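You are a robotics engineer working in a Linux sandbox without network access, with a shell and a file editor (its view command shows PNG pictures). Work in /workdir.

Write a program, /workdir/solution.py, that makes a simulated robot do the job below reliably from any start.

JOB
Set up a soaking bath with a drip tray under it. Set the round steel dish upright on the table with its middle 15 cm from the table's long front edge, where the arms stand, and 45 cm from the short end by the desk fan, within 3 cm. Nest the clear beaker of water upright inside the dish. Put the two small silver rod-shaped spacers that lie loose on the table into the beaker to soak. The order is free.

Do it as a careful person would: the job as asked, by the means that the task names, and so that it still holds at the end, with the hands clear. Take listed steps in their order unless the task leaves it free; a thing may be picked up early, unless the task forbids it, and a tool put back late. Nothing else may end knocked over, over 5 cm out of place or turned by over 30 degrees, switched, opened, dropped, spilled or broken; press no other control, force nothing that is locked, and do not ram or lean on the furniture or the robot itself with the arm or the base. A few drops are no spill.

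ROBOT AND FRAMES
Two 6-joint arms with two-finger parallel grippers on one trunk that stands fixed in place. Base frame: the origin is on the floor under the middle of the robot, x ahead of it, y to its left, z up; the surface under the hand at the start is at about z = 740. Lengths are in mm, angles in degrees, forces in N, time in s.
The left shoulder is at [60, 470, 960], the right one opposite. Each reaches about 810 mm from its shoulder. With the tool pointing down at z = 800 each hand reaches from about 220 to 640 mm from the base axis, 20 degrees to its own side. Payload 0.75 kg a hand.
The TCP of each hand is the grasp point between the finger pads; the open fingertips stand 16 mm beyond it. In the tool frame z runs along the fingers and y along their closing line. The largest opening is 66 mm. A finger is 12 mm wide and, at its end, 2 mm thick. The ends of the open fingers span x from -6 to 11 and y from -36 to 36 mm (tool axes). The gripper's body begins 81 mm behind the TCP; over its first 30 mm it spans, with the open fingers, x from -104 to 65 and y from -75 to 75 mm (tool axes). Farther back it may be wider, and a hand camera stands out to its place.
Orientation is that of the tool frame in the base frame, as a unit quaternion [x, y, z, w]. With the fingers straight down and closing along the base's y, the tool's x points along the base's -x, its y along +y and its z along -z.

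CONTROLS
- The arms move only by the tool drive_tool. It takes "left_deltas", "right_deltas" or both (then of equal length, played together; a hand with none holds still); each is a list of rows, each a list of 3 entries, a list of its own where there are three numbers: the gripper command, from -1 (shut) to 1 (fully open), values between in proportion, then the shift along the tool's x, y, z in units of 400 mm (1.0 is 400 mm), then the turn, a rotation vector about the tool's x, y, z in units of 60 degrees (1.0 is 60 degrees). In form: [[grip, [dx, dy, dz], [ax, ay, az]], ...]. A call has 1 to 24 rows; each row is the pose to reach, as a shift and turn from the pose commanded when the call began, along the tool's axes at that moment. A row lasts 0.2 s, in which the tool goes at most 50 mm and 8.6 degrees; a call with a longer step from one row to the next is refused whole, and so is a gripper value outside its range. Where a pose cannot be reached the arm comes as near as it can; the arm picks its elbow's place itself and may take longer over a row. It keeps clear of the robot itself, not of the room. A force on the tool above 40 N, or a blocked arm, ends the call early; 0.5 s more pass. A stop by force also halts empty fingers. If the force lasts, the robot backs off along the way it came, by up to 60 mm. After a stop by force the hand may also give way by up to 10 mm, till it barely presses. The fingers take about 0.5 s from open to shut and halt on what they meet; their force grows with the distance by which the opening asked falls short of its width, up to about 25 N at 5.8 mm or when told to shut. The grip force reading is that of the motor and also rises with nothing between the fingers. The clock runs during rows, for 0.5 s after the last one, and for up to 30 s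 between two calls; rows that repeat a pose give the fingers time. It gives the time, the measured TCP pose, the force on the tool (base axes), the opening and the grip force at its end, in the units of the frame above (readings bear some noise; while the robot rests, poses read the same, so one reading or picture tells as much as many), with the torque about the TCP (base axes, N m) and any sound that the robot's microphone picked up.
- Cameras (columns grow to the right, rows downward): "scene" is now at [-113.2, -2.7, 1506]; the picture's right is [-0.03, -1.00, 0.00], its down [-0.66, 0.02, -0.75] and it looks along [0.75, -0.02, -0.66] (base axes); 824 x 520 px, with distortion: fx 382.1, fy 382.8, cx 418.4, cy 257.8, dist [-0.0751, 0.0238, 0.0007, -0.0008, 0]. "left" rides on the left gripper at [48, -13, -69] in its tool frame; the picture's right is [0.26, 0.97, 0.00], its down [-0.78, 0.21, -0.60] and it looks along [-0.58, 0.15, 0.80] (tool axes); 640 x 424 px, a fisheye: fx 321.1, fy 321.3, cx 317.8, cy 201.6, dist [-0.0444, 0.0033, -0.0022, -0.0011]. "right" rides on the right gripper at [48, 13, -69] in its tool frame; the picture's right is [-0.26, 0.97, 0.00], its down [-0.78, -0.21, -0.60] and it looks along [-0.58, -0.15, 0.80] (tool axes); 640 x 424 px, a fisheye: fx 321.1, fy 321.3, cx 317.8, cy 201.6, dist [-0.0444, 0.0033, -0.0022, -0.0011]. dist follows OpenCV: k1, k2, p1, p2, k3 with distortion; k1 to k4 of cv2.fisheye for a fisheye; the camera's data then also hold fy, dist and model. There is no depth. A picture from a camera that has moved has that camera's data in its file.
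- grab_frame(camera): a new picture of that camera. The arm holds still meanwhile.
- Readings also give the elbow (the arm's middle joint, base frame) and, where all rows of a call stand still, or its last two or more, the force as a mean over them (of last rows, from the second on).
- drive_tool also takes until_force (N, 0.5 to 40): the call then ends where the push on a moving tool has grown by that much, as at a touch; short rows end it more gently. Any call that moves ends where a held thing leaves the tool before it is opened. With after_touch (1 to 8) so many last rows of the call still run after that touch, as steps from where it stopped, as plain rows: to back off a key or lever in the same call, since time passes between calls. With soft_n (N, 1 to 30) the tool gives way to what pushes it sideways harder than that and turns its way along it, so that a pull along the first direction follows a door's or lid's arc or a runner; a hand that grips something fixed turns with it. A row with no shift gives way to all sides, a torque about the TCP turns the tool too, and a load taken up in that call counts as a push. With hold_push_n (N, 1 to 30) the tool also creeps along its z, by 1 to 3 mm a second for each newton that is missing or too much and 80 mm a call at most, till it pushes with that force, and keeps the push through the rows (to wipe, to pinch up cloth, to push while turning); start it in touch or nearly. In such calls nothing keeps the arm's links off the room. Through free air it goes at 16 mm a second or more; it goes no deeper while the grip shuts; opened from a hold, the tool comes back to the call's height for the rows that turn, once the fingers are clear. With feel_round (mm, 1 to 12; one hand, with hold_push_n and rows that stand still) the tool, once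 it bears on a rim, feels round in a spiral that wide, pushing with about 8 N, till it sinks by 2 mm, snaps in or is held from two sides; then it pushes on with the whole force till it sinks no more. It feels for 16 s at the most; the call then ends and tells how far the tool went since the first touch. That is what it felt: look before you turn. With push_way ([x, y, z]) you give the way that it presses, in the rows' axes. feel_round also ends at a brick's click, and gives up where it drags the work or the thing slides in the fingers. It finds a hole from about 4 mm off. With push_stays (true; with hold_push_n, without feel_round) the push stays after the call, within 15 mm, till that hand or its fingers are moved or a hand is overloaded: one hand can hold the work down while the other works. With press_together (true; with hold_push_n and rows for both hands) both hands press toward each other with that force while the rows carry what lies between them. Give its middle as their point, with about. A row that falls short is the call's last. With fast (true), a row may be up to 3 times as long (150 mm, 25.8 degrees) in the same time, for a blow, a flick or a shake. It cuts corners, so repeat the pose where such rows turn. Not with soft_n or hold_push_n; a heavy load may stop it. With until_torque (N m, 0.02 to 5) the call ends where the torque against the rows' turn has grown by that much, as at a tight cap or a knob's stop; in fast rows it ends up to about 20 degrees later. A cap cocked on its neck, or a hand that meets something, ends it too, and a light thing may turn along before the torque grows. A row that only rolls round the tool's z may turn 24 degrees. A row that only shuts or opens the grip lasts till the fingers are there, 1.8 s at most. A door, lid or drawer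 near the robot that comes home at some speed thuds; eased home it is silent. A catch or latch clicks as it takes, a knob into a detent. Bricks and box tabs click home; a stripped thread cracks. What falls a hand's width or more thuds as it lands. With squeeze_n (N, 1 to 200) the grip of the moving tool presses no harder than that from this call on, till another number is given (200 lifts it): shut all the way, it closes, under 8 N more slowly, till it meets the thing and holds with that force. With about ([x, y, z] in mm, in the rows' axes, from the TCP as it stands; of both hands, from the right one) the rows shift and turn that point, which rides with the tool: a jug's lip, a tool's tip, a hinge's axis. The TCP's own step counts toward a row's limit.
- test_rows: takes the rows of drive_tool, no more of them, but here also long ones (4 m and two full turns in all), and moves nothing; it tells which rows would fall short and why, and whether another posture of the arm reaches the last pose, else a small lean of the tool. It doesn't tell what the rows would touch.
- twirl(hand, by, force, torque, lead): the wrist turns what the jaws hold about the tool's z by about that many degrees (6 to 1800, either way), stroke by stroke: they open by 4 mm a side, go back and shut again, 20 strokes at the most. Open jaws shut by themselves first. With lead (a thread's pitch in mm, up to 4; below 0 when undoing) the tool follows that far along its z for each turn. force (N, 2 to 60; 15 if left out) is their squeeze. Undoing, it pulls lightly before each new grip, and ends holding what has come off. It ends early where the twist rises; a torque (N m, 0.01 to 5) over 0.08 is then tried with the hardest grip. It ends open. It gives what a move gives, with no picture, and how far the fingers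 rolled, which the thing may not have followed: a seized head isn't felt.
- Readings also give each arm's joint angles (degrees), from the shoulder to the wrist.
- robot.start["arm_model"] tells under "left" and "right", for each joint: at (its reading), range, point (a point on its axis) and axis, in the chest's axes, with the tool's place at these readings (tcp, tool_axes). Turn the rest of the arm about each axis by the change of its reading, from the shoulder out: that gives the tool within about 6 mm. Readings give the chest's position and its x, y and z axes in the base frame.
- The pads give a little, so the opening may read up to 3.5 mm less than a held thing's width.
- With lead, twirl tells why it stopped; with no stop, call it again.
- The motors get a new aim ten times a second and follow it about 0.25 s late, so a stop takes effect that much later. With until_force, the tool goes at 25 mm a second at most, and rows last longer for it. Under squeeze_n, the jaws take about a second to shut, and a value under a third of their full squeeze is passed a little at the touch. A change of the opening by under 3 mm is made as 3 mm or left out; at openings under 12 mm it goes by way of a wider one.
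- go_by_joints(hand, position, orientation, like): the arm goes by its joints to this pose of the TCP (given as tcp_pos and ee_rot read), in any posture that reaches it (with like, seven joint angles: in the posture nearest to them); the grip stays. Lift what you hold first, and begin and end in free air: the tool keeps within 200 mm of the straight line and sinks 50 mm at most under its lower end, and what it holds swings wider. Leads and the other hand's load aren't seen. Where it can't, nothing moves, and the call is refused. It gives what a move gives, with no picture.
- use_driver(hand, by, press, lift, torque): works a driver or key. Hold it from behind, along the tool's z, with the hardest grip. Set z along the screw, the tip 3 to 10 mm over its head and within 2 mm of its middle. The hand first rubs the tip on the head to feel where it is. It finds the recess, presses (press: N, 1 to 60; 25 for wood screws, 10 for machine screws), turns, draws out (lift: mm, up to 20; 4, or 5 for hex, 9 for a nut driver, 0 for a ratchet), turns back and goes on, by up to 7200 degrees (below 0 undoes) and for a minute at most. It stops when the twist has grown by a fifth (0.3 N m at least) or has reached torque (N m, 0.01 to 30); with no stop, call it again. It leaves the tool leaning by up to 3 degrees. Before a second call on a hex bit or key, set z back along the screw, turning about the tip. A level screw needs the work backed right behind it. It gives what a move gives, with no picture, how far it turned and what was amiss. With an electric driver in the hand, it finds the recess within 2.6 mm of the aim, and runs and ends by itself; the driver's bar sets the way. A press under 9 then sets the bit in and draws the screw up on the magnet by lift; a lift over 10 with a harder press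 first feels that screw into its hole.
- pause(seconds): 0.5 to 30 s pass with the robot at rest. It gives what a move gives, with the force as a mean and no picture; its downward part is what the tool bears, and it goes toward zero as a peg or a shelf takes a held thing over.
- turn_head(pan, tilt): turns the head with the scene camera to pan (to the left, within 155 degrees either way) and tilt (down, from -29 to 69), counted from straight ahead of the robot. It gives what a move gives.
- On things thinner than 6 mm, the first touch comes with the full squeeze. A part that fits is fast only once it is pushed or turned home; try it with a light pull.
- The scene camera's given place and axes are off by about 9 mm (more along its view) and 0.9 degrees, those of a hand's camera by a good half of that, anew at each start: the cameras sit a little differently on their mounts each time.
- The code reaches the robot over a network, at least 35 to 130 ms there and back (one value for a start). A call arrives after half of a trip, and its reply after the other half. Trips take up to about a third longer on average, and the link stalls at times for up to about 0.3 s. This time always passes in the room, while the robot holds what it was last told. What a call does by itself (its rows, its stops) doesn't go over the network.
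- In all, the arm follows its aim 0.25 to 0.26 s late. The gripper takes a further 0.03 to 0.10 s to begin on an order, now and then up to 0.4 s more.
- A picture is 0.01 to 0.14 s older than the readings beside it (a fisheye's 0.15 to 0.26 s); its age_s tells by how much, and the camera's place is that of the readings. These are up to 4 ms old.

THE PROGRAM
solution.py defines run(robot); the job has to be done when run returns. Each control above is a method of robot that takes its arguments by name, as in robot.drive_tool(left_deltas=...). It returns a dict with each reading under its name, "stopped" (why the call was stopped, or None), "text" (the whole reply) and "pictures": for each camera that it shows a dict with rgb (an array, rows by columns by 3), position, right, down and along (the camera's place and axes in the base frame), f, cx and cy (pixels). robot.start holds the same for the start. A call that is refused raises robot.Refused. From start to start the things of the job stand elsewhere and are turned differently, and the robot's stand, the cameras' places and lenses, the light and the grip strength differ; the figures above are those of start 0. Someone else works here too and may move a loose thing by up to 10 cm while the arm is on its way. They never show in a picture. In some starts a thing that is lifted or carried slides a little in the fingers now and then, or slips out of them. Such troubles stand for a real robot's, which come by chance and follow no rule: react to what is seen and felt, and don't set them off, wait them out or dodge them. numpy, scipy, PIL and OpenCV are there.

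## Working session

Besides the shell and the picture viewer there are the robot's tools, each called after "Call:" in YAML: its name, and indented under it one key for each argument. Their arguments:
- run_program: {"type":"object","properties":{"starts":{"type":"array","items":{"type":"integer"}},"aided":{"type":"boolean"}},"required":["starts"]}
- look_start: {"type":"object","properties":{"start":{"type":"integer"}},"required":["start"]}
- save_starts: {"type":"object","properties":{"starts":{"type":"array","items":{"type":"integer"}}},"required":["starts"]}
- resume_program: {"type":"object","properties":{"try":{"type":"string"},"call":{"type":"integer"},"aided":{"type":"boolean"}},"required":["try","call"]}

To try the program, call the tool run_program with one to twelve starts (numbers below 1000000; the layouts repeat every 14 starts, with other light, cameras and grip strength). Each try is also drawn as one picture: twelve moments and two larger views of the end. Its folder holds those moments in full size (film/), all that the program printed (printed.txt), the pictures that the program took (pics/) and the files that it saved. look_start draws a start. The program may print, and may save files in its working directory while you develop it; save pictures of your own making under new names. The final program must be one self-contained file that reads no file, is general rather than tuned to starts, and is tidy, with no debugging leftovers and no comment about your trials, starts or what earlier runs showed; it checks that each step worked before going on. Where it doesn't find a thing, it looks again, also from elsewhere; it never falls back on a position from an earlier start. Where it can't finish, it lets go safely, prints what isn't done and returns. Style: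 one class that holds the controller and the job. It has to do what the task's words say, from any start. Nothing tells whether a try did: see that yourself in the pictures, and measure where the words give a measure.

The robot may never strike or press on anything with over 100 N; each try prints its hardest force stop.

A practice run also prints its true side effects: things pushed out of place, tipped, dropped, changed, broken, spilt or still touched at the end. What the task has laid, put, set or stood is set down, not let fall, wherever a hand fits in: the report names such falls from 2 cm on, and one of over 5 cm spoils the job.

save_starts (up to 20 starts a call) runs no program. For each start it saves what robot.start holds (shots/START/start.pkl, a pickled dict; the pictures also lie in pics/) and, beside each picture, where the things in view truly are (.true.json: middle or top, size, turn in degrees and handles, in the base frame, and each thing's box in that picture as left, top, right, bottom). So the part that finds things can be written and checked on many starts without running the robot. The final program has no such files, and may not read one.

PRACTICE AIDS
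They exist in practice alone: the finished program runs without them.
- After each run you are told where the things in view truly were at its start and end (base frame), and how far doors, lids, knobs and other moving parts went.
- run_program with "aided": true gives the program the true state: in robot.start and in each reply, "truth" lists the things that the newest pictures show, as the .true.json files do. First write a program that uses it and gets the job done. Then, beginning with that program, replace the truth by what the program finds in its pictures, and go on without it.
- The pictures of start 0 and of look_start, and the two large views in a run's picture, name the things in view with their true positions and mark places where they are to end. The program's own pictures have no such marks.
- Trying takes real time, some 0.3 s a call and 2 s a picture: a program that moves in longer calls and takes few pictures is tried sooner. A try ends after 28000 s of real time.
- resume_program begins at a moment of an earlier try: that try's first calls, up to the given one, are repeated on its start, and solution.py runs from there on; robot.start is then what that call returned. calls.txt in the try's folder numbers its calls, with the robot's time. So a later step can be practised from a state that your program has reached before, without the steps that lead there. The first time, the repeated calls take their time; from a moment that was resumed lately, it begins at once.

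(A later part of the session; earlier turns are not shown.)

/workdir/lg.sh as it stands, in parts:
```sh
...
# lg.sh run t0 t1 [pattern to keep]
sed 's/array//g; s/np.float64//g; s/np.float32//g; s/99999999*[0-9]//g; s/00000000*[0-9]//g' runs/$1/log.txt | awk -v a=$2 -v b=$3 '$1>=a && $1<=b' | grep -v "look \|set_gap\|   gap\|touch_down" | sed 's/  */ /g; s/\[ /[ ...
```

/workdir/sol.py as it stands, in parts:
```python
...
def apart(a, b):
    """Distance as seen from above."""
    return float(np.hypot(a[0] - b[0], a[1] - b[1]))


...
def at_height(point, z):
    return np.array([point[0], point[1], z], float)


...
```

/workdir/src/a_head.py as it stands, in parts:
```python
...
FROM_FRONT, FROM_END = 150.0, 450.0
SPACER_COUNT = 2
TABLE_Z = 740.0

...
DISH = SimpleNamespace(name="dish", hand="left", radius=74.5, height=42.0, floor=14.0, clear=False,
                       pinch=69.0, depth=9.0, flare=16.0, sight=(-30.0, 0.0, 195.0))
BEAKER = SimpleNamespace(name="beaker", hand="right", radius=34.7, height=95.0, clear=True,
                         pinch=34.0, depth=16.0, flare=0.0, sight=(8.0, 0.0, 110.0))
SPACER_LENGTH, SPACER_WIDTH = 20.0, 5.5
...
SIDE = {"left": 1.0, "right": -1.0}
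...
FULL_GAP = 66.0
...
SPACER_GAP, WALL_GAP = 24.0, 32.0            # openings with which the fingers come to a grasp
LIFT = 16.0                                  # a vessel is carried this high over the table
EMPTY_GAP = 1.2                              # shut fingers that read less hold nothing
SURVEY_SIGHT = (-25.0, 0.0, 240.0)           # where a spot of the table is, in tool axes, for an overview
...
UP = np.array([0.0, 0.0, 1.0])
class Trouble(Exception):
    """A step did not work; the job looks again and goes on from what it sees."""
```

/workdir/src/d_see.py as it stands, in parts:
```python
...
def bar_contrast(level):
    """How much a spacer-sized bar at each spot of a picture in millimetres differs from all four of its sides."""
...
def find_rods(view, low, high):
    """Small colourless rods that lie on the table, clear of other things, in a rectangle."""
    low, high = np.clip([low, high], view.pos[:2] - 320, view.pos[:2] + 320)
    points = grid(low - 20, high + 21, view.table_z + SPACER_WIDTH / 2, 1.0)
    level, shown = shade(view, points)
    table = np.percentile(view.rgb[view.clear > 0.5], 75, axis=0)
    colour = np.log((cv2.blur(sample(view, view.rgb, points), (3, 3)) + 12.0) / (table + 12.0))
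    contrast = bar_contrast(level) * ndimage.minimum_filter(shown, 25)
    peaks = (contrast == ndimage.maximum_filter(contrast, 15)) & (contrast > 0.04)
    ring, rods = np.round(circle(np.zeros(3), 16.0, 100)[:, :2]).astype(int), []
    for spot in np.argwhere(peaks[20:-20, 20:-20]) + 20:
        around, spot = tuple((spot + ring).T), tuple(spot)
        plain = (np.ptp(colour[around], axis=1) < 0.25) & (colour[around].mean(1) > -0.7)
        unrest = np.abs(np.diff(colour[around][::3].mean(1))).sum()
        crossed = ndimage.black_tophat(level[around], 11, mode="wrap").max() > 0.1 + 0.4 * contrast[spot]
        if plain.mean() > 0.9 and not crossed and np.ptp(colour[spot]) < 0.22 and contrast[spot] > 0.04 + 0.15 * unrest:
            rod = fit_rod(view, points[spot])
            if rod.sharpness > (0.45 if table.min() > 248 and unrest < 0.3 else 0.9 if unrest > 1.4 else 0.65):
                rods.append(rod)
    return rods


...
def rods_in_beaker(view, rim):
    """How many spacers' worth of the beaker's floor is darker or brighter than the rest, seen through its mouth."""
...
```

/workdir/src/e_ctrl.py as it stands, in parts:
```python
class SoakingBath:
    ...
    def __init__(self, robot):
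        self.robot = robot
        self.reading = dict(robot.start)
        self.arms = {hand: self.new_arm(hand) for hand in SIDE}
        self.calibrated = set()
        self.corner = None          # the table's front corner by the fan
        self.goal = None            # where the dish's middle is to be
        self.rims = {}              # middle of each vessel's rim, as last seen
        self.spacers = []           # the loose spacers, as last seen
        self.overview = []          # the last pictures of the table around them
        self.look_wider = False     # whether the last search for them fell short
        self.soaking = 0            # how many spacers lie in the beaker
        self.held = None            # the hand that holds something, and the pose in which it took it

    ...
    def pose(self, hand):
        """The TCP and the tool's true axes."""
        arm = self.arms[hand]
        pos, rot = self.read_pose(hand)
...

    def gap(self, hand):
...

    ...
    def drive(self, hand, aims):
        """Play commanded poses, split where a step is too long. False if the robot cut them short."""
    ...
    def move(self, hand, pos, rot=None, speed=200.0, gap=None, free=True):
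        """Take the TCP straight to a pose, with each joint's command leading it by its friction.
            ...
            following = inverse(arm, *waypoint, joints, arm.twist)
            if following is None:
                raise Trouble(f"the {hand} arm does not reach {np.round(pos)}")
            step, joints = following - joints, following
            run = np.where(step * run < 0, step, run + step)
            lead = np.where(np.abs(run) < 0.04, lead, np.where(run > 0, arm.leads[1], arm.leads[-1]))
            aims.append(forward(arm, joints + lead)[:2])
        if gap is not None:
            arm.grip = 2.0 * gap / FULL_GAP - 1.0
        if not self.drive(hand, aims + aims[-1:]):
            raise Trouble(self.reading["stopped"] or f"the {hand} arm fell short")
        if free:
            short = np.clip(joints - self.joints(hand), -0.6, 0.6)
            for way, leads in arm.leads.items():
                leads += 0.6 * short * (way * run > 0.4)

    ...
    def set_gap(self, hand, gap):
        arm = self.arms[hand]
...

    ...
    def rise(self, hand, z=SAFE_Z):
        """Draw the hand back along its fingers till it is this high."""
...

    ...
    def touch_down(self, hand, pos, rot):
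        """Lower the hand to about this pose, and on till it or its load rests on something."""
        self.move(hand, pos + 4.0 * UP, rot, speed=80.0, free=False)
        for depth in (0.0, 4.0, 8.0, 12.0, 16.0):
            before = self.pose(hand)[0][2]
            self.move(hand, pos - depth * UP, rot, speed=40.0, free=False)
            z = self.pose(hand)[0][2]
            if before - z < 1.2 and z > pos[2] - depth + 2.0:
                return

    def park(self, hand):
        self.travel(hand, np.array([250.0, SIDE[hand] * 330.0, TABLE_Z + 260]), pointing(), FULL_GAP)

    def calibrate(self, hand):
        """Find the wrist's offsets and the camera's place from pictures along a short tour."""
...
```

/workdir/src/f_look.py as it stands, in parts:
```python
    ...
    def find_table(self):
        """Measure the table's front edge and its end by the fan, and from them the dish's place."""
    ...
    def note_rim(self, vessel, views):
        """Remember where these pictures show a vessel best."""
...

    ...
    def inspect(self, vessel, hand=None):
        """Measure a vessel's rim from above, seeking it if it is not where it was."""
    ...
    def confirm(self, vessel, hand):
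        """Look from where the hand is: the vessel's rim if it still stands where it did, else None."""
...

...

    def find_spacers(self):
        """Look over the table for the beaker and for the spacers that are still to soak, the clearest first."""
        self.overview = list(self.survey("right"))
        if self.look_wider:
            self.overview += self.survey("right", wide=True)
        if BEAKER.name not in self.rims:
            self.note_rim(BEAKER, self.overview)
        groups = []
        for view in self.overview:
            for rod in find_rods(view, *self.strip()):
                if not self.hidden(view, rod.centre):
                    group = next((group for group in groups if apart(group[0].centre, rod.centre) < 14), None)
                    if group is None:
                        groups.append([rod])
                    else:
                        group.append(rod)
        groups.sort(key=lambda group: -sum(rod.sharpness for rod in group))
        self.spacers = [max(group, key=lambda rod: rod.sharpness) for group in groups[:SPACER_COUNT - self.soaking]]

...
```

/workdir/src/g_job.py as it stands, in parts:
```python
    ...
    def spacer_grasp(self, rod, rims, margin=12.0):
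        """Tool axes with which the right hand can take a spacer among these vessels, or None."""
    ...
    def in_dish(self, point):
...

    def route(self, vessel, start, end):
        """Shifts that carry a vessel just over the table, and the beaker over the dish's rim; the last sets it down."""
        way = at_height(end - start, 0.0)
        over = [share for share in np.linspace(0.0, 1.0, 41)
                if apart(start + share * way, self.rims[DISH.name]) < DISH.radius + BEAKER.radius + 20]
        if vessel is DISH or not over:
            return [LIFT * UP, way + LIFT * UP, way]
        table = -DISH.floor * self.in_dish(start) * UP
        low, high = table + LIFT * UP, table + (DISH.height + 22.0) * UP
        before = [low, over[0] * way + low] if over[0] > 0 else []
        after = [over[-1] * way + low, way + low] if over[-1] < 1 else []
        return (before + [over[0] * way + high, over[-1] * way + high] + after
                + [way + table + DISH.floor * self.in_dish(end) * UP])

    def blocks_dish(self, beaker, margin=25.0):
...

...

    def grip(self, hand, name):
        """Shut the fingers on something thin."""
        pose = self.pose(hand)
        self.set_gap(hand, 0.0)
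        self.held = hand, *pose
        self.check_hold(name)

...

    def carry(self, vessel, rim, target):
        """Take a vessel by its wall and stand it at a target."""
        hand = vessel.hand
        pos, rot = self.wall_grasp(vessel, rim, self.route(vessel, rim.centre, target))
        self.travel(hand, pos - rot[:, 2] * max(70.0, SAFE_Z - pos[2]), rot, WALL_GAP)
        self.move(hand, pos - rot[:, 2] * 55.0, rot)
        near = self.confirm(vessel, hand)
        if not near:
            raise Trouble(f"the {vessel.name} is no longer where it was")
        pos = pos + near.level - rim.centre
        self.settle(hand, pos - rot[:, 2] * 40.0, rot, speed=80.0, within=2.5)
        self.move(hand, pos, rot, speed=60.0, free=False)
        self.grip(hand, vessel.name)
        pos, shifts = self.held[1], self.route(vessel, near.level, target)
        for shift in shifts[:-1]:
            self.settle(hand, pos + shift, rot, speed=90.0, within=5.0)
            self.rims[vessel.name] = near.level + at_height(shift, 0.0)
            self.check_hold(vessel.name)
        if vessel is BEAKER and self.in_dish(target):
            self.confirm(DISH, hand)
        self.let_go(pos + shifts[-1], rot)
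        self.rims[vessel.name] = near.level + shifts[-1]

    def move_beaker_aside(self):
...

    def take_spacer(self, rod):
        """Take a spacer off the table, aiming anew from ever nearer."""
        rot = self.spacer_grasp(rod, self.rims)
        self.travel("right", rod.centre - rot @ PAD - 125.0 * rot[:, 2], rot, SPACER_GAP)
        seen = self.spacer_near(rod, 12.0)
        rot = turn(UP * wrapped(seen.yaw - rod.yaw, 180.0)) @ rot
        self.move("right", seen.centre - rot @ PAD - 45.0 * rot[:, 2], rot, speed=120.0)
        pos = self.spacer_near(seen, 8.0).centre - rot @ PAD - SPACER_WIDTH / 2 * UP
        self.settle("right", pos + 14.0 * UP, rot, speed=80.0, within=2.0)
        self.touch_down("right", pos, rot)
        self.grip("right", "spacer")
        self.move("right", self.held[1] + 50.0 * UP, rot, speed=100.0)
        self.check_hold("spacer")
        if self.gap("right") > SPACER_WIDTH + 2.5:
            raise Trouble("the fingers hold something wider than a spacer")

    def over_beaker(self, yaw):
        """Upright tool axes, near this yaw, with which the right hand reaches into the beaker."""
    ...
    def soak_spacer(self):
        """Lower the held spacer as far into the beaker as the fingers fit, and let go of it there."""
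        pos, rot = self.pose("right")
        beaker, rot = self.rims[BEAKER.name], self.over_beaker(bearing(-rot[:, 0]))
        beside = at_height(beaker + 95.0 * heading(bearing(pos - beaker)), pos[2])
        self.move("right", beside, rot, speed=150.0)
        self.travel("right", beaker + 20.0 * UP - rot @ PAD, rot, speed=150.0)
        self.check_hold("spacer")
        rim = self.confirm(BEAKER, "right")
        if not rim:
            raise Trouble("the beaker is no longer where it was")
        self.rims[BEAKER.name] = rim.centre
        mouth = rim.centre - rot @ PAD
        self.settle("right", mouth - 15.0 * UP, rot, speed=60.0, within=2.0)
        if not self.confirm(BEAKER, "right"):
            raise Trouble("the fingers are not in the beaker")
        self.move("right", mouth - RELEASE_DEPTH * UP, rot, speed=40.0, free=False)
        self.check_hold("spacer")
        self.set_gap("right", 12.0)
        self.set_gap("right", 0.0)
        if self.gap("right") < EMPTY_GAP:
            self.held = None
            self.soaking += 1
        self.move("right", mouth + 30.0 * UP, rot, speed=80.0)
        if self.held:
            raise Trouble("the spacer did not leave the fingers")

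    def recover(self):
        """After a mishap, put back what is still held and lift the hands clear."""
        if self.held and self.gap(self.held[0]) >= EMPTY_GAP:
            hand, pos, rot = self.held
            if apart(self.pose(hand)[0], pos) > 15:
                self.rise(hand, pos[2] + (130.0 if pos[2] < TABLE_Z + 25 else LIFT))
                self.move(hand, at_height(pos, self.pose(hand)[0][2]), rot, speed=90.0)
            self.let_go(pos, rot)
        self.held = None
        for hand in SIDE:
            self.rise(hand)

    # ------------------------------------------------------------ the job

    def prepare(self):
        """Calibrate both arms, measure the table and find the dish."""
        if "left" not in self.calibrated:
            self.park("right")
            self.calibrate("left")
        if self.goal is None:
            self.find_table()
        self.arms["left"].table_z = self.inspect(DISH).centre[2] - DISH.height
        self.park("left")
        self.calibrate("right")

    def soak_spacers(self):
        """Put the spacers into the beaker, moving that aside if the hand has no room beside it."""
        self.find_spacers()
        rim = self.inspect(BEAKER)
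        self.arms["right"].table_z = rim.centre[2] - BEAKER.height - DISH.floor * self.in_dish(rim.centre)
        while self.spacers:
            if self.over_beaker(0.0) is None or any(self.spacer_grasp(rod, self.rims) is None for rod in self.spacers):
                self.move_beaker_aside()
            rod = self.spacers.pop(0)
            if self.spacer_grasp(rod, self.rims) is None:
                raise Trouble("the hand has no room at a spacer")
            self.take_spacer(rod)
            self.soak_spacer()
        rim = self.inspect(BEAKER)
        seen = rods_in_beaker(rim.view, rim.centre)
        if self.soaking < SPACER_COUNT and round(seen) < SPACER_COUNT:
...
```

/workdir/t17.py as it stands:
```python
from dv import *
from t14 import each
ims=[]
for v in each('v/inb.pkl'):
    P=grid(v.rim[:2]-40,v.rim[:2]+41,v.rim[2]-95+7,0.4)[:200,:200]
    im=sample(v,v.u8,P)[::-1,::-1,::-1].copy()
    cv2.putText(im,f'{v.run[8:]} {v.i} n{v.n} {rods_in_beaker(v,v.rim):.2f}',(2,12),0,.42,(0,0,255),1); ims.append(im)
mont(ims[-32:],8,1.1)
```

```bash
cd /workdir && python3 - <<'E'
def sub(p,pairs):
    s=open(p).read()
    for a,b in pairs:
        assert s.count(a)==1,(p,a,s.count(a))
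        s=s.replace(a,b)
    open(p,'w').write(s)
sub('src/d_see.py',[
("""    colour = np.log((cv2.blur(""","""    burnt = table.max() > 248                # a burnt-out table hides the picture's colour cast
    colour = np.log((cv2.blur("""),
("""        plain = (np.ptp(colour[around], axis=1) < 0.25) & (colour[around].mean(1) > -0.7)
""","""        plain = grey[around] & (colour[around].mean(1) > -0.7)
"""),
("""    contrast = bar_contrast(level) *""","""    grey = np.ptp(colour, axis=2) < (0.5 if burnt else 0.24)
    contrast = bar_contrast(level) *"""),
("& (contrast > 0.04)\n","& (contrast > 0.04) & grey\n"),
(" and np.ptp(colour[spot]) < 0.22 and"," and"),
("0.45 if table.min() > 248 and unrest < 0.3","0.45 if burnt and unrest < 0.3"),
])
sub('src/a_head.py',[
("EMPTY_GAP = 1.2                              # shut fingers that read less hold nothing",
 "EMPTY_GAP, THIN_GAP = 1.2, 8.0               # shut fingers read between these on a wall or a spacer"),
])
sub('src/e_ctrl.py',[
("""        self.look_wider = False     # whether the last search for them fell short
""",""),
("# the hand that holds something, and the pose in which it took it","# what is held, by which hand, and the pose in which it was taken"),
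("""        arm.grip = 2.0 * gap / FULL_GAP - 1.0
        self.drive(hand, [arm.command] * 3)
""","""        arm.grip = 2.0 * gap / FULL_GAP - 1.0
        if not any(self.drive(hand, [arm.command] * 3) for _ in range(3)) or self.gap(hand) < gap - 5.0:
            raise Trouble(f"the {hand} fingers did not move freely")
"""),
('''and on till it or its load rests on something."""''','''and on till it or its load rests lightly on something."""'''),
("""z > pos[2] - depth + 2.0:
                return
""","""z > pos[2] - depth + 2.0:
                break
        self.move(hand, self.pose(hand)[0] - UP, speed=40.0, free=False)
"""),
])
sub('src/f_look.py',[
("def find_spacers(self):","def find_spacers(self, wide):"),
("if self.look_wider:","if wide:"),
])
s=open('src/g_job.py').read()
a=s.index('    def grip('); b=s.index('    def carry(')
s=s[:a]+'''    def grip(self, hand, name, clearance):
        """Shut the fingers on something thin that passes over everything when lifted by `clearance`."""
        pos, rot = self.pose(hand)
        self.held = SimpleNamespace(name=name, hand=hand, pos=pos, rot=rot, clearance=clearance)
        self.set_gap(hand, 0.0)
        self.check_hold()

    def check_hold(self):
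        if not EMPTY_GAP <= self.gap(self.held.hand) <= THIN_GAP:
            raise Trouble(f"the {self.held.name} is not held as it should be")

    def let_go(self):
        """Open the fingers and draw them back."""
        hand = self.held.hand
        self.set_gap(hand, WALL_GAP)
        self.held = None
        pos, rot = self.pose(hand)
        self.move(hand, pos - 60.0 * rot[:, 2], speed=80.0)

'''+s[b:]
a=s.index('    def recover(')
s=s[:a]+'''    def recover(self):
        """After a mishap, put back what is still held and lift the hands clear."""
        held = self.held
        if held and self.gap(held.hand) >= EMPTY_GAP:
            if apart(self.pose(held.hand)[0], held.pos) > 15:
                self.rise(held.hand, held.pos[2] + held.clearance)
                self.move(held.hand, at_height(held.pos, self.pose(held.hand)[0][2]), held.rot, speed=90.0)
            self.touch_down(held.hand, held.pos, held.rot)
            self.let_go()
        self.held = None
        for hand in SIDE:
            self.rise(hand)

    # ------------------------------------------------------------ the job

    def prepare(self):
        """Calibrate both arms, measure the table and find the dish."""
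        self.park("right")
        if "left" not in self.calibrated:
            self.calibrate("left")
        if self.goal is None:
            self.find_table()
        self.arms["left"].table_z = self.inspect(DISH).centre[2] - DISH.height
        self.park("left")
        self.calibrate("right")
        return True

    def soak_spacers(self):
        """Put the spacers into the beaker, moving that aside if the hand has no room beside it."""
        self.park("left")
        for wide in (False, True):
            self.find_spacers(wide)
            rim = self.inspect(BEAKER)
            self.arms["right"].table_z = rim.centre[2] - BEAKER.height - DISH.floor * self.in_dish(rim.centre)
            while self.spacers:
                if self.over_beaker(0.0) is None or any(self.spacer_grasp(rod, self.rims) is None for rod in self.spacers):
                    self.move_beaker_aside()
                self.take_spacer(self.spacers.pop(0))
                self.soak_spacer()
            rim = self.inspect(BEAKER)
            covered = rods_in_beaker(rim.view, rim.centre)
            if self.soaking == SPACER_COUNT:
                return True
        return covered > SPACER_COUNT - 0.65

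    def place_dish(self):
        """Stand the dish at its place, moving the beaker out of its way first."""
        if BEAKER.name not in self.rims:
            self.inspect(BEAKER)
        for _ in range(4):
            self.park("right")
            rim = self.inspect(DISH)
            self.note_rim(BEAKER, [rim.view])
            if apart(rim.centre, self.goal) < (NEAR_ENOUGH if self.in_dish(self.rims[BEAKER.name]) else CLOSE):
                return
            if self.blocks_dish(self.rims[BEAKER.name]):
                self.move_beaker_aside()
            else:
                self.carry(DISH, rim, self.goal)
        raise Trouble("the dish is not at its place")

    def nest_beaker(self):
        """Stand the beaker in the middle of the dish."""
        self.park("left")
        for _ in range(3):
            dish = self.inspect(DISH, "right").centre
            if apart(dish, self.goal) > 2 * NEAR_ENOUGH:
                raise Trouble("the dish has left its place")
            rim = self.inspect(BEAKER)
            floor = dish[2] - DISH.height + DISH.floor
            if apart(rim.centre, dish) < NEAR_ENOUGH and abs(rim.centre[2] - BEAKER.height - floor) < 14:
                return
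            self.carry(BEAKER, rim, dish)
        raise Trouble("the beaker does not stand in the dish")

    def stack_vessels(self):
        """Place the dish, nest the beaker in it, and see that the dish has stayed at its place."""
        self.place_dish()
        self.nest_beaker()
        self.park("right")
        if apart(self.inspect(DISH).centre, self.goal) > NEAR_ENOUGH:
            raise Trouble("the dish has left its place")
        return True

    def clear_hands(self):
        for hand in SIDE:
            self.park(hand)
        return True

    def attempt(self, step, tries):
        """Do a step, getting clear and starting it anew after each mishap; whether it was done."""
        for _ in range(tries):
            try:
                self.recover()
                return step()
            except Trouble as trouble:
                print(f"Mishap: {trouble}.")
        return False

    def run(self):
        soaked = stacked = False
        if self.attempt(self.prepare, 3):
            for _ in range(2):
                soaked = self.attempt(self.soak_spacers, 8)
                stacked = self.attempt(self.stack_vessels, 8)
                if soaked:
                    break
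        cleared = self.attempt(self.clear_hands, 3)
        for done, what in ((soaked, "both spacers in the beaker"), (cleared, "the hands clear"),
                           (stacked, "the dish at its place with the beaker in it")):
            print(f"{'Done' if done else 'NOT done'}: {what}.")


'''
open('src/g_job.py','w').write(s)
sub('src/g_job.py',[
("""        self.grip(hand, vessel.name)
        pos, shifts = self.held[1], self.route(vessel, near.level, target)""",
"""        self.grip(hand, vessel.name, LIFT if vessel is DISH else OVER_DISH)
        pos, shifts = self.held.pos, self.route(vessel, near.level, target)"""),
("""            self.check_hold(vessel.name)
        if vessel is BEAKER and self.in_dish(target):
            self.confirm(DISH, hand)
        self.let_go(pos + shifts[-1], rot)
""","""            self.check_hold()
        if vessel is BEAKER and self.in_dish(target) and not self.confirm(DISH, hand):
            raise Trouble("the dish is no longer under the beaker")
        self.touch_down(hand, pos + shifts[-1], rot)
        if (self.pose(hand)[0] - pos - shifts[-1])[2] > 18:
            raise Trouble(f"the {vessel.name} came down on something")
        self.let_go()
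"""),
("table + (DISH.height + 22.0) * UP","table + OVER_DISH * UP"),
("""        rot = self.spacer_grasp(rod, self.rims)
        self.travel""","""        rot = self.spacer_grasp(rod, self.rims)
        if rot is None:
            raise Trouble("the hand has no room at a spacer")
        self.travel"""),
("""        self.grip("right", "spacer")
        self.move("right", self.held[1] + 50.0 * UP, rot, speed=100.0)
        self.check_hold("spacer")
        if self.gap("right") > SPACER_WIDTH + 2.5:
            raise Trouble("the fingers hold something wider than a spacer")
""","""        self.grip("right", "spacer", 130.0)
        self.move("right", self.held.pos + 50.0 * UP, rot, speed=100.0)
        self.check_hold()
"""),
("""speed=150.0)
        self.check_hold("spacer")""","""speed=150.0)
        self.check_hold()"""),
("""free=False)
        self.check_hold("spacer")""","""free=False)
        self.check_hold()"""),
("""        beside = at_height""","""        if rot is None:
            raise Trouble("the hand does not reach into the beaker")
        beside = at_height"""),
])
sub('src/a_head.py',[
("SPACER_COUNT = 2\n","CLOSE, NEAR_ENOUGH = 10.0, 18.0              # how near a place is aimed for, and how near will do\nSPACER_COUNT = 2\n"),
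("LIFT = 16.0                                  # a vessel is carried this high over the table",
 "LIFT, OVER_DISH = 16.0, DISH.height + 22.0   # a vessel is carried this high: over the table, over the dish"),
])
E
sed -i 's/if n in(.grip.,.let_go.,.soak_spacer.) and PEEK/if n in("grip","let_go","soak_spacer") and PEEK/' dev/full.py
./mk.sh dev/full.py && python3 -c "import solution"; python3 t17.py
```

```text
(no output)
```

Call:
run_program:
  starts: [4,5,2,8,9,10]
  aided: true

```text
start 4: the program ran to its end; ended at 254 s after 180 calls; force stops 0; side effects: none; picture: runs/011_start4/film.png
truly, at the start (base frame, mm): steel parts dish middle [351.0, 171.0, 761.0], turned -96.0 degrees; table front strip top [335.0, -120.0, 740.0], turned -90.0 degrees; lab beaker middle [317.0, -138.0, 787.0], turned -99.0 degrees; 20 mm steel spacer middle [446.0, -197.0, 743.0], turned 128.0 degrees; 20 mm steel spacer middle [403.0, -140.0, 743.0], turned -55.0 degrees; soldering iron middle [581.0, 100.0, 778.0], turned -90.0 degrees; kitchen scale tare button middle [475.0, 295.0, 759.0], slid to -0.0 (shut 0.0, open 2.0); sponge middle [530.0, 205.0, 756.0]; soldering iron cord middle [542.0, 37.0, 748.0]; soldering iron rest middle [568.0, 100.0, 761.0], turned -90.0 degrees; green practice board middle [510.0, -70.0, 744.0], turned -84.0 degrees; cell tester button middle [506.0, -200.0, 763.0], slid to -0.0 (shut 0.0, open 2.0); kitchen scale middle [561.0, 350.0, 749.0], turned -90.0 degrees; green rechargeable cell middle [483.0, -305.0, 747.0], turned -95.0 degrees; orange cell tester middle [535.0, -200.0, 754.0], turned -90.0 degrees
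truly, at the end (base frame, mm): steel parts dish middle [363.0, 25.0, 761.0], turned -96.0 degrees; table front strip top [335.0, -120.0, 740.0], turned -90.0 degrees; lab beaker middle [360.0, 27.0, 801.0], turned -93.0 degrees; kitchen scale tare button middle [475.0, 295.0, 759.0], slid to -0.0 (shut 0.0, open 2.0); green rechargeable cell middle [483.0, -305.0, 747.0], turned -95.0 degrees; blue memory card middle [490.0, -390.0, 741.0], turned -98.0 degrees; cell tester button middle [506.0, -200.0, 763.0], slid to -0.0 (shut 0.0, open 2.0); blue rechargeable cell middle [525.0, -308.0, 747.0], turned -91.0 degrees; sponge middle [530.0, 205.0, 756.0]; orange rechargeable cell middle [559.0, -311.0, 747.0], turned -87.0 degrees; black memory card middle [550.0, -390.0, 741.0], turned -84.0 degrees; orange cell tester middle [535.0, -200.0, 754.0], turned -90.0 degrees; kitchen scale middle [561.0, 350.0, 749.0], turned -90.0 degrees; purple rechargeable cell middle [601.0, -314.0, 747.0], turned -83.0 degrees; soldering iron middle [581.0, 100.0, 778.0], turned -90.0 degrees; green practice board middle [510.0, -70.0, 744.0], turned -84.0 degrees
truly, parts that move: kitchen scale tare button slides from 0 (shut) to 2 (open) mm: -0 at the start, -0 to -0 on the way, -0 at the end; cell tester button slides from 0 (shut) to 2 (open) mm: -0 at the start, -0 to -0 on the way, -0 at the end; desk fan vanes turns from 0 (shut) to 180 (open) degrees: 0 at the start, 0 to 0 on the way, 0 at the end; card writer button slides from 0 (shut) to 2 (open) mm: -0 at the start, -0 to -0 on the way, -0 at the end; soldering heat dial turns from 0 (shut) to 200 (open) degrees: 0 at the start, 0 to 0 on the way, 0 at the end; cell charger lid turns from 0 (shut) to 110 (open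) degrees: -0 at the start, -0 to -0 on the way, -0 at the end; soldering station switch slides from 0 (shut) to 14 (open) mm: 0 at the start, 0 to 0 on the way, 0 at the end
Done: both spacers in the beaker.
Done: the hands clear.
Done: the dish at its place with the beaker in it.

start 5: the program ran to its end; ended at 365 s after 245 calls; force stops 1, the hardest at 40 N; side effects: none; picture: runs/011_start5/film.png
truly, at the start (base frame, mm): steel parts dish middle [449.0, 69.0, 761.0], turned 167.0 degrees; table front strip top [435.0, -170.0, 740.0], turned -90.0 degrees; lab beaker middle [508.0, -238.0, 787.0], turned 165.0 degrees; 20 mm steel spacer middle [424.0, -248.0, 743.0], turned -22.0 degrees; 20 mm steel spacer middle [508.0, -168.0, 743.0], turned -53.0 degrees; kitchen scale tare button middle [575.0, 245.0, 759.0], slid to -0.0 (shut 0.0, open 2.0); soldering iron middle [681.0, 50.0, 778.0], turned -90.0 degrees; sponge middle [630.0, 155.0, 756.0]; cell tester button middle [606.0, -250.0, 763.0], slid to -0.0 (shut 0.0, open 2.0); soldering iron cord middle [642.0, -13.0, 748.0]; green rechargeable cell middle [583.0, -355.0, 747.0], turned -95.0 degrees; soldering iron rest middle [668.0, 50.0, 761.0], turned -90.0 degrees; green practice board middle [610.0, -120.0, 744.0], turned -84.0 degrees; orange cell tester middle [635.0, -250.0, 754.0], turned -90.0 degrees; blue rechargeable cell middle [625.0, -358.0, 747.0], turned -91.0 degrees
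truly, at the end (base frame, mm): steel parts dish middle [448.0, -36.0, 761.0], turned 165.0 degrees; table front strip top [435.0, -170.0, 740.0], turned -90.0 degrees; lab beaker middle [451.0, -38.0, 801.0], turned 175.0 degrees; green rechargeable cell middle [583.0, -355.0, 747.0], turned -95.0 degrees; kitchen scale tare button middle [575.0, 245.0, 759.0], slid to -0.0 (shut 0.0, open 2.0); cell tester button middle [606.0, -250.0, 763.0], slid to -0.0 (shut 0.0, open 2.0); blue memory card middle [590.0, -440.0, 741.0], turned -98.0 degrees
truly, parts that move: kitchen scale tare button slides from 0 (shut) to 2 (open) mm: -0 at the start, -0 to -0 on the way, -0 at the end; cell tester button slides from 0 (shut) to 2 (open) mm: -0 at the start, -0 to -0 on the way, -0 at the end; desk fan vanes turns from 0 (shut) to 180 (open) degrees: 0 at the start, 0 to 0 on the way, 0 at the end; desk fan speed dial turns from 0 (shut) to 120 (open) degrees: 0 at the start, 0 to 0 on the way, 0 at the end; soldering station switch slides from 0 (shut) to 14 (open) mm: 0 at the start, 0 to 0 on the way, 0 at the end; soldering heat dial turns from 0 (shut) to 200 (open) degrees: 0 at the start, 0 to 0 on the way, 0 at the end; card writer button slides from 0 (shut) to 2 (open) mm: -0 at the start, -0 to -0 on the way, -0 at the end; battery pack switch slides from 0 (shut) to 14 (open) mm: 0 at the start, 0 to 0 on the way, 0 at the end
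Mishap: the right fingers did not move freely.
Done: both spacers in the beaker.
Done: the hands clear.
Done: the dish at its place with the beaker in it.

start 2: the program ran to its end; ended at 435 s after 286 calls; force stops 0; side effects: none; picture: runs/011_start2/film.png
truly, at the start (base frame, mm): steel parts dish middle [350.0, 150.0, 761.0], turned -90.0 degrees; table front strip top [335.0, -170.0, 740.0], turned -90.0 degrees; lab beaker middle [381.0, -277.0, 787.0], turned -110.0 degrees; 20 mm steel spacer middle [309.0, -211.0, 743.0], turned -92.0 degrees; 20 mm steel spacer middle [353.0, -127.0, 743.0], turned 74.0 degrees; soldering iron middle [581.0, 50.0, 778.0], turned -90.0 degrees; sponge middle [530.0, 155.0, 756.0]; kitchen scale tare button middle [475.0, 245.0, 759.0], slid to -0.0 (shut 0.0, open 2.0); soldering iron cord middle [542.0, -13.0, 748.0]; soldering iron rest middle [568.0, 50.0, 761.0], turned -90.0 degrees; cell tester button middle [506.0, -250.0, 763.0], slid to -0.0 (shut 0.0, open 2.0); green practice board middle [510.0, -120.0, 744.0], turned -84.0 degrees; green rechargeable cell middle [483.0, -355.0, 747.0], turned -95.0 degrees; orange cell tester middle [535.0, -250.0, 754.0], turned -90.0 degrees; blue rechargeable cell middle [525.0, -358.0, 747.0], turned -91.0 degrees; blue memory card middle [490.0, -440.0, 741.0], turned -98.0 degrees
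truly, at the end (base frame, mm): steel parts dish middle [355.0, -33.0, 761.0], turned -99.0 degrees; table front strip top [335.0, -170.0, 740.0], turned -90.0 degrees; lab beaker middle [353.0, -33.0, 801.0], turned -105.0 degrees; kitchen scale tare button middle [475.0, 245.0, 759.0], slid to -0.0 (shut 0.0, open 2.0); green rechargeable cell middle [483.0, -355.0, 747.0], turned -95.0 degrees; cell tester button middle [506.0, -250.0, 763.0], slid to -0.0 (shut 0.0, open 2.0); blue memory card middle [490.0, -440.0, 741.0], turned -98.0 degrees; blue rechargeable cell middle [525.0, -358.0, 747.0], turned -91.0 degrees; orange cell tester middle [535.0, -250.0, 754.0], turned -90.0 degrees; kitchen scale middle [561.0, 300.0, 749.0], turned -90.0 degrees; orange rechargeable cell middle [559.0, -361.0, 747.0], turned -87.0 degrees; sponge middle [530.0, 155.0, 756.0]; black memory card middle [550.0, -440.0, 741.0], turned -84.0 degrees; green practice board middle [510.0, -120.0, 744.0], turned -84.0 degrees; purple rechargeable cell middle [601.0, -364.0, 747.0], turned -83.0 degrees; desk fan vanes middle [542.0, 638.0, 885.0], turned to 0.0 degrees (shut 0.0, open 180.0)
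truly, parts that move: kitchen scale tare button slides from 0 (shut) to 2 (open) mm: -0 at the start, -0 to -0 on the way, -0 at the end; cell tester button slides from 0 (shut) to 2 (open) mm: -0 at the start, -0 to -0 on the way, -0 at the end; desk fan vanes turns from 0 (shut) to 180 (open) degrees: 0 at the start, 0 to 0 on the way, 0 at the end; soldering heat dial turns from 0 (shut) to 200 (open) degrees: 0 at the start, 0 to 0 on the way, 0 at the end; card writer button slides from 0 (shut) to 2 (open) mm: -0 at the start, -0 to -0 on the way, -0 at the end; soldering station switch slides from 0 (shut) to 14 (open) mm: 0 at the start, 0 to 0 on the way, 0 at the end; cell charger lid turns from 0 (shut) to 110 (open) degrees: -0 at the start, -0 to -0 on the way, -0 at the end; motor wheel turns from 0 (shut) to 360 (open) degrees: -0 at the start, -0 to -0 on the way, -0 at the end
Mishap: the right fingers did not move freely.
Mishap: the spacer is not held as it should be.
Done: both spacers in the beaker.
Done: the hands clear.
Done: the dish at its place with the beaker in it.

start 8: the program ran to its end; ended at 289 s after 191 calls; force stops 0; side effects: none; picture: runs/011_start8/film.png
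truly, at the start (base frame, mm): steel parts dish middle [408.0, 158.0, 761.0], turned 87.0 degrees; table front strip top [385.0, -220.0, 740.0], turned -90.0 degrees; lab beaker middle [420.0, -333.0, 787.0], turned -56.0 degrees; 20 mm steel spacer middle [375.0, -185.0, 743.0], turned -129.0 degrees; 20 mm steel spacer middle [440.0, -217.0, 743.0], turned 50.0 degrees; soldering iron middle [631.0, 0.0, 778.0], turned -90.0 degrees; kitchen scale tare button middle [525.0, 195.0, 759.0], slid to -0.0 (shut 0.0, open 2.0); sponge middle [580.0, 105.0, 756.0]; soldering iron cord middle [592.0, -63.0, 748.0]; soldering iron rest middle [618.0, 0.0, 761.0], turned -90.0 degrees; green practice board middle [560.0, -170.0, 744.0], turned -84.0 degrees; cell tester button middle [556.0, -300.0, 763.0], slid to -0.0 (shut 0.0, open 2.0); kitchen scale middle [611.0, 250.0, 749.0], turned -90.0 degrees; green rechargeable cell middle [533.0, -405.0, 747.0], turned -95.0 degrees; orange cell tester middle [585.0, -300.0, 754.0], turned -90.0 degrees
truly, at the end (base frame, mm): steel parts dish middle [402.0, -90.0, 761.0], turned 83.0 degrees; table front strip top [385.0, -220.0, 740.0], turned -90.0 degrees; lab beaker middle [394.0, -89.0, 801.0], turned -59.0 degrees; green rechargeable cell middle [533.0, -405.0, 747.0], turned -95.0 degrees; cell tester button middle [556.0, -300.0, 763.0], slid to -0.0 (shut 0.0, open 2.0); kitchen scale tare button middle [525.0, 195.0, 759.0], slid to -0.0 (shut 0.0, open 2.0); orange cell tester middle [585.0, -300.0, 754.0], turned -90.0 degrees; blue rechargeable cell middle [575.0, -408.0, 747.0], turned -91.0 degrees; blue memory card middle [540.0, -490.0, 741.0], turned -98.0 degrees; green practice board middle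 [560.0, -170.0, 744.0], turned -84.0 degrees; desk fan vanes middle [592.0, 588.0, 885.0], turned to 0.0 degrees (shut 0.0, open 180.0); kitchen scale middle [611.0, 250.0, 749.0], turned -90.0 degrees; orange rechargeable cell middle [609.0, -411.0, 747.0], turned -87.0 degrees
truly, parts that move: kitchen scale tare button slides from 0 (shut) to 2 (open) mm: -0 at the start, -0 to -0 on the way, -0 at the end; cell tester button slides from 0 (shut) to 2 (open) mm: -0 at the start, -0 to -0 on the way, -0 at the end; desk fan vanes turns from 0 (shut) to 180 (open) degrees: 0 at the start, 0 to 0 on the way, 0 at the end; desk fan speed dial turns from 0 (shut) to 120 (open) degrees: 0 at the start, 0 to 0 on the way, 0 at the end; soldering station switch slides from 0 (shut) to 14 (open) mm: 0 at the start, 0 to 0 on the way, 0 at the end; soldering heat dial turns from 0 (shut) to 200 (open) degrees: 0 at the start, 0 to 0 on the way, 0 at the end; card writer button slides from 0 (shut) to 2 (open) mm: -0 at the start, -0 to -0 on the way, -0 at the end; battery pack switch slides from 0 (shut) to 14 (open) mm: 0 at the start, 0 to 0 on the way, 0 at the end
Mishap: the dish is not held as it should be.
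Done: both spacers in the beaker.
Done: the hands clear.
Done: the dish at its place with the beaker in it.

start 9: the program ran to its end; ended at 269 s after 187 calls; force stops 0; side effects: none; picture: runs/011_start9/film.png
truly, at the start (base frame, mm): steel parts dish middle [400.0, 150.0, 761.0], turned -90.0 degrees; table front strip top [385.0, -170.0, 740.0], turned -90.0 degrees; lab beaker middle [404.0, -186.0, 787.0], turned -138.0 degrees; 20 mm steel spacer middle [469.0, -310.0, 743.0], turned -160.0 degrees; 20 mm steel spacer middle [499.0, -123.0, 743.0], turned -128.0 degrees; cell tester button middle [556.0, -250.0, 763.0], slid to -0.0 (shut 0.0, open 2.0); soldering iron middle [631.0, 50.0, 778.0], turned -90.0 degrees; kitchen scale tare button middle [525.0, 245.0, 759.0], slid to -0.0 (shut 0.0, open 2.0); orange cell tester middle [585.0, -250.0, 754.0], turned -90.0 degrees; green practice board middle [560.0, -120.0, 744.0], turned -84.0 degrees; green rechargeable cell middle [533.0, -355.0, 747.0], turned -95.0 degrees; sponge middle [580.0, 155.0, 756.0]; soldering iron cord middle [592.0, -13.0, 748.0]; blue rechargeable cell middle [575.0, -358.0, 747.0], turned -91.0 degrees; soldering iron rest middle [618.0, 50.0, 761.0], turned -90.0 degrees; orange rechargeable cell middle [609.0, -361.0, 747.0], turned -87.0 degrees
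truly, at the end (base frame, mm): steel parts dish middle [399.0, -41.0, 761.0], turned -95.0 degrees; table front strip top [385.0, -170.0, 740.0], turned -90.0 degrees; lab beaker middle [397.0, -40.0, 801.0], turned -127.0 degrees; kitchen scale tare button middle [525.0, 245.0, 759.0], slid to -0.0 (shut 0.0, open 2.0); green rechargeable cell middle [533.0, -355.0, 747.0], turned -95.0 degrees; cell tester button middle [556.0, -250.0, 763.0], slid to -0.0 (shut 0.0, open 2.0); blue memory card middle [540.0, -440.0, 741.0], turned -98.0 degrees; blue rechargeable cell middle [575.0, -358.0, 747.0], turned -91.0 degrees; orange cell tester middle [585.0, -250.0, 754.0], turned -90.0 degrees; kitchen scale middle [611.0, 300.0, 749.0], turned -90.0 degrees; orange rechargeable cell middle [609.0, -361.0, 747.0], turned -87.0 degrees; sponge middle [580.0, 155.0, 756.0]; black memory card middle [600.0, -440.0, 741.0], turned -84.0 degrees
truly, parts that move: cell tester button slides from 0 (shut) to 2 (open) mm: -0 at the start, -0 to -0 on the way, -0 at the end; kitchen scale tare button slides from 0 (shut) to 2 (open) mm: -0 at the start, -0 to -0 on the way, -0 at the end; desk fan vanes turns from 0 (shut) to 180 (open) degrees: 0 at the start, 0 to 0 on the way, 0 at the end; soldering heat dial turns from 0 (shut) to 200 (open) degrees: 0 at the start, 0 to 0 on the way, 0 at the end; soldering station switch slides from 0 (shut) to 14 (open) mm: 0 at the start, 0 to 0 on the way, 0 at the end; card writer button slides from 0 (shut) to 2 (open) mm: -0 at the start, -0 to -0 on the way, -0 at the end
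Done: both spacers in the beaker.
Done: the hands clear.
Done: the dish at its place with the beaker in it.

start 10: the program ran to its end; ended at 284 s after 203 calls; force stops 0; side effects: none; picture: runs/011_start10/film.png
truly, at the start (base frame, mm): steel parts dish middle [337.0, 126.0, 761.0], turned -172.0 degrees; table front strip top [335.0, -170.0, 740.0], turned -90.0 degrees; lab beaker middle [245.0, -249.0, 787.0], turned 176.0 degrees; 20 mm steel spacer middle [369.0, -170.0, 743.0], turned 13.0 degrees; 20 mm steel spacer middle [455.0, -144.0, 743.0], turned -136.0 degrees; green rechargeable cell middle [483.0, -355.0, 747.0], turned -95.0 degrees; cell tester button middle [506.0, -250.0, 763.0], slid to -0.0 (shut 0.0, open 2.0); blue rechargeable cell middle [525.0, -358.0, 747.0], turned -91.0 degrees; blue memory card middle [490.0, -440.0, 741.0], turned -98.0 degrees; orange rechargeable cell middle [559.0, -361.0, 747.0], turned -87.0 degrees; orange cell tester middle [535.0, -250.0, 754.0], turned -90.0 degrees; black memory card middle [550.0, -440.0, 741.0], turned -84.0 degrees; purple rechargeable cell middle [601.0, -364.0, 747.0], turned -83.0 degrees; soldering iron middle [581.0, 50.0, 778.0], turned -90.0 degrees; kitchen scale tare button middle [475.0, 245.0, 759.0], slid to -0.0 (shut 0.0, open 2.0); sponge middle [530.0, 155.0, 756.0]
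truly, at the end (base frame, mm): steel parts dish middle [351.0, -34.0, 761.0], turned -176.0 degrees; table front strip top [335.0, -170.0, 740.0], turned -90.0 degrees; lab beaker middle [345.0, -39.0, 801.0], turned 172.0 degrees; kitchen scale tare button middle [475.0, 245.0, 759.0], slid to -0.0 (shut 0.0, open 2.0); green rechargeable cell middle [483.0, -355.0, 747.0], turned -95.0 degrees; cell tester button middle [506.0, -250.0, 763.0], slid to -0.0 (shut 0.0, open 2.0); blue memory card middle [490.0, -440.0, 741.0], turned -98.0 degrees; blue rechargeable cell middle [525.0, -358.0, 747.0], turned -91.0 degrees; orange cell tester middle [535.0, -250.0, 754.0], turned -90.0 degrees; kitchen scale middle [561.0, 300.0, 749.0], turned -90.0 degrees; orange rechargeable cell middle [559.0, -361.0, 747.0], turned -87.0 degrees; sponge middle [530.0, 155.0, 756.0]; black memory card middle [550.0, -440.0, 741.0], turned -84.0 degrees; green practice board middle [510.0, -120.0, 744.0], turned -84.0 degrees; desk fan vanes middle [542.0, 638.0, 885.0], turned to 0.0 degrees (shut 0.0, open 180.0); purple rechargeable cell middle [601.0, -364.0, 747.0], turned -83.0 degrees
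truly, parts that move: cell tester button slides from 0 (shut) to 2 (open) mm: -0 at the start, -0 to -0 on the way, -0 at the end; kitchen scale tare button slides from 0 (shut) to 2 (open) mm: -0 at the start, -0 to -0 on the way, -0 at the end; desk fan vanes turns from 0 (shut) to 180 (open) degrees: 0 at the start, 0 to 0 on the way, 0 at the end; soldering heat dial turns from 0 (shut) to 200 (open) degrees: 0 at the start, 0 to 0 on the way, 0 at the end; card writer button slides from 0 (shut) to 2 (open) mm: -0 at the start, -0 to -0 on the way, -0 at the end; soldering station switch slides from 0 (shut) to 14 (open) mm: 0 at the start, 0 to 0 on the way, 0 at the end; cell charger lid turns from 0 (shut) to 110 (open) degrees: -0 at the start, -0 to -0 on the way, -0 at the end; motor wheel turns from 0 (shut) to 360 (open) degrees: -0 at the start, -0 to -0 on the way, -0 at the end
Mishap: stopped in row 7 (right hand): the held thing left the tool; the commanded pose is now the measured one.
Done: both spacers in the beaker.
Done: the hands clear.
Done: the dish at its place with the beaker in it.
```

```bash
cd /workdir && cat > ms.sh <<'E'
#!/bin/bash
# ms.sh run : lines before each recover that follows a mishap
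python3 - "$@" <<'P'
import sys,re
for r in sys.argv[2:]:
    L=[re.sub(r' +',' ',l.rstrip()).replace('array','').replace('np.float64','').replace('[ ','[') for l in open(f'runs/{r}/log.txt')]
    L=[l for l in L if ' look ' not in l]
    mis=[l for l in open(f'runs/{r}/printed.txt') if l.startswith('Mishap')]
    if not mis: continue
    print('==',r,len(mis))
    for i,l in enumerate(L):
        if '>> recover' in l and i>0 and not re.search(r'>> (inspect|calibrate)|= \(\(|move \[250\. |move \[360\. -290',L[i-1]):
            for x in L[max(0,i-int(sys.argv[1])):i+3]: print(x[:200])
            print('..')
P
E
chmod +x ms.sh; ./ms.sh 9 011_start5 011_start2 011_start8 011_start10
```

```text
== 011_start5 1
165.4 r move [445.1 -308.5 810.7] err [-0.8 -0.6 1.3] [0.1 0.2 -0. ] gap 4.2 F [-12.1, -3.4, 1.2]
167.2 r move [444.5 -309.2 870.3] err [-0.5 -0.1 2.6] gap 4.2 F [0.0, 0.3, -9.3]
169.2 r move [480.6 -394.2 870.3] err [-0.5 1.3 -0. ] [0.1 0. -0.1] gap 4.2 F [-14.8, -1.4, 0.4]
169.2 >> confirm beaker
169.2 = (([484.1, -393.3, 833.1]), ([484.5, -393.6, 834.3]), '0.59 0.58', -12.000000000000032) [([488.0, -396.0, 787.0], 0)]
171.0 r move [481.3 -392.1 834.1] err [-0.2 -0.7 0.9] [0.2 0.2 -0.5] gap 4.2 F [3.4, 0.8, 5.7]
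171.0 >> confirm beaker
171.0 = (([484.6, -394. , 833.7]), ([484.3, -393.8, 833.1]), '0.44 0.43', -12.000000000000032) [([488.0, -396.0, 787.0], 0)]
173.3 r move [481.3 -392.1 803.1] err [0.8 0.1 4.2] [0.5 -0.4 -0.4] gap 4.2 F [-0.8, -0.6, 10.0]
179.3 >> recover
181.2 r move [482.1 -393.3 887. ] err [-0.8 -0.5 -0.6] gap 12.3 F [-1.1, 0.1, -9.0]
184.6 r move [417.7 -245.5 886.4] err [2.6 0.5 2.9] [0.2 -0.6 -0.4] gap 12.3 F [-12.2, -8.7, -0.9]
..
== 011_start2 2
126.3 r move [328.9 -259.4 806.7] err [-0.4 -1.8 -0.7] [-0.1 0.3 0. ] gap 4.4 F [9.8, 8.2, -5.5]
128.1 r move [328.8 -261.1 869.4] err [0.3 1. 1.7] gap 4.4 F [-1.0, -1.1, -9.7]
129.9 r move [363.5 -345. 869.4] err [-0.8 0.9 -1.1] [-0.2 0. 0.5] gap 4.4 F [12.8, 6.9, -2.5]
129.9 >> confirm beaker
129.9 = (([368.8, -350. , 833.7]), ([368.8, -349.8, 833.4]), '0.62 0.62', None) [([368.0, -347.0, 787.0], 0)]
131.9 r move [368.9 -347. 834.7] err [-0.5 1.1 1.4] [0.5 -0. -0. ] gap 4.4 F [3.0, 1.2, 6.1]
131.9 >> confirm beaker
131.9 = (([369.2, -350. , 834.6]), ([369.3, -349.5, 833.7]), '0.46 0.46', None) [([368.0, -347.0, 787.0], 0)]
134.2 r move [368.9 -347. 803.7] err [1.2 1.7 1.5] [0.3 -0.4 -0.1] gap 4.3 F [-2.1, -1.3, 10.9]
141.1 >> recover
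143.1 r move [369.7 -345.6 887.3] err [-0.2 -0. 0.4] gap 12.3 F [-0.6, -0.5, -10.4]
146.3 r move [310.4 -210.5 887.7] err [0.7 -0.3 0.7] [0.3 0.1 -0.1] gap 12.3 F [-8.9, -10.7, -0.7]
..
189.1 r move [353.2 -126.9 802.1] err [-0.2 -0.3 1.9] [0. -0. 0.2] gap 24.0 F [3.1, 4.8, 5.6]
189.1 >> spacer_near
189.1 = [354.8 -127.9 741.1] 82.0 1.15 [([366.0, -346.0, 747.0], -81.0), ([353.0, -127.0, 743.0], 74.0)]
191.0 r move [355.6 -125. 768.4] err [-0. -2.1 -1.2] [-0.4 0.5 -0.5] gap 24.0 F [-10.6, -11.1, 5.3]
192.2 r move [355.6 -125. 768.4] err [0.9 -1.5 -1.7] [-0.1 -0.1 0.3] gap 24.0 F [10.4, 10.1, -5.3]
193.4 r move [355.6 -125. 758.4] err [-1.4 0. -0.7] [-0.1 0.4 -0.4] gap 24.0 F [-9.5, -11.5, 4.4]
194.6 r move [355.6 -125. 754.4] err [0.2 0.4 3.1] [-0.2 -0.1 0.2] gap 24.7 F [-1.0, 1.5, 12.0]
195.8 r move [355.8 -124.6 756.5] err [-0.3 0.1 1.1] gap 24.2 F [-8.7, -9.0, 6.1]
195.8 >> grip
197.2 >> recover
199.8 r move [351.7 -121.7 890. ] err [0.2 -2.6 -6.9] gap 0.0 F [-0.5, -0.1, -9.4]
201.1 l move [250. 330. 1000.] err [-0.2 -0.5 0.5] [0.1 0.3 0.1] gap 66.0 F [2.2, -0.2, 6.4]
..
== 011_start8 1
181.1 >> carry dish
184.2 l move [355.9 246.4 885.5] err [-2.5 -3.6 -2.6] [0. 0.6 -0.7] gap 32.0 F [11.8, -7.4, -4.0]
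185.6 l move [364.6 232.4 827.9] err [-0.5 -1.5 0.6] [-0.2 0.4 -0.3] gap 32.0 F [-9.2, 6.5, 4.3]
185.6 >> confirm dish
185.6 = (([410.6, 156.4, 782.5]), ([409.2, 157.3, 784.1]), '0.38 0.32', None) [([387.0, 127.0, 761.0], 0)]
187.2 l move [369.6 226.9 813.5] err [0.8 -3.1 1.6] [-0.4 -0.3 -0.2] gap 32.0 F [-8.4, 7.3, 3.9]
188.4 l move [369.6 226.9 813.5] err [-1.9 -2.2 -0.1] [-0.3 0.5 -0.1] gap 32.0 F [-0.8, 0.8, 3.0]
190.4 l move [375.4 217.5 775.1] err [0.3 -1.7 0. ] [-0.3 -0.1 -0.4] gap 32.0 F [-7.5, 7.2, 7.0]
190.4 >> grip
191.8 >> recover
194.3 l move [358.2 243.8 890. ] err [-2.9 -1.2 -1.2] gap 0.0 F [3.3, -3.8, -8.4]
195.5 r move [250. -330. 1000.] err [-1.3 -0.8 -0.3] [-0.1 0.2 -0.2] gap 65.9 F [-8.2, -6.2, -4.8]
..
== 011_start10 1
119.2 >> grip
120.6 gap 65.9 4.8
120.6 TRUE [('dish', [337.0, 126.0, 761.0], -172.0, 0), ('beaker', [245.0, -250.0, 787.0], 176.0, 0), ('spacer', [369.0, -172.0, 743.0], 8.0, 2), ('spacer', [255.0, -259.0, 747.0], -132.0, 60)]
122.4 r move [373.9 -171.1 804.8] err [-1.3 -0.7 -4.4] [-0.4 0.9 -0.5] gap 4.8 F [-1.9, -2.2, -10.2]
122.4 >> soak_spacer
124.0 r move [328.1 -201.3 800.4] err [3. -0. -0.1] [0.1 -0.4 -0.1] gap 4.8 F [10.8, 12.1, -6.7]
125.7 r move [330.6 -201.4 868.4] err [-1.4 -0.8 -0.4] gap 4.8 F [-1.6, -1.9, -8.7]
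125.7 STOPPED soak_spacer stopped in row 7 (right hand): the held thing left the tool; the commanded pose is now the measured one [-0.1, 0.2, 1.1] [-1.8, -2.1, 0.0] t 128.0
128.0 r move [251.9 -253.4 868.4] err [-0.3 2.3 0.8] [0.3 -0.2 -0.6] gap 0.0 F [-1.8, -2.1, 0.0] stopped in row 7 (right hand): the held thing left the tool; the commanded pose is now the measured one
128.0 >> recover
129.4 r move [251.5 -251.2 890. ] err [-0.5 0. 1.6] gap 0.0 F [-0.3, -1.3, -9.9]
130.5 l move [250. 330. 1000.] err [-0.2 0.4 1.2] [0.1 0.2 -0.1] gap 65.9 F [-2.7, 3.8, -6.2]
..
```

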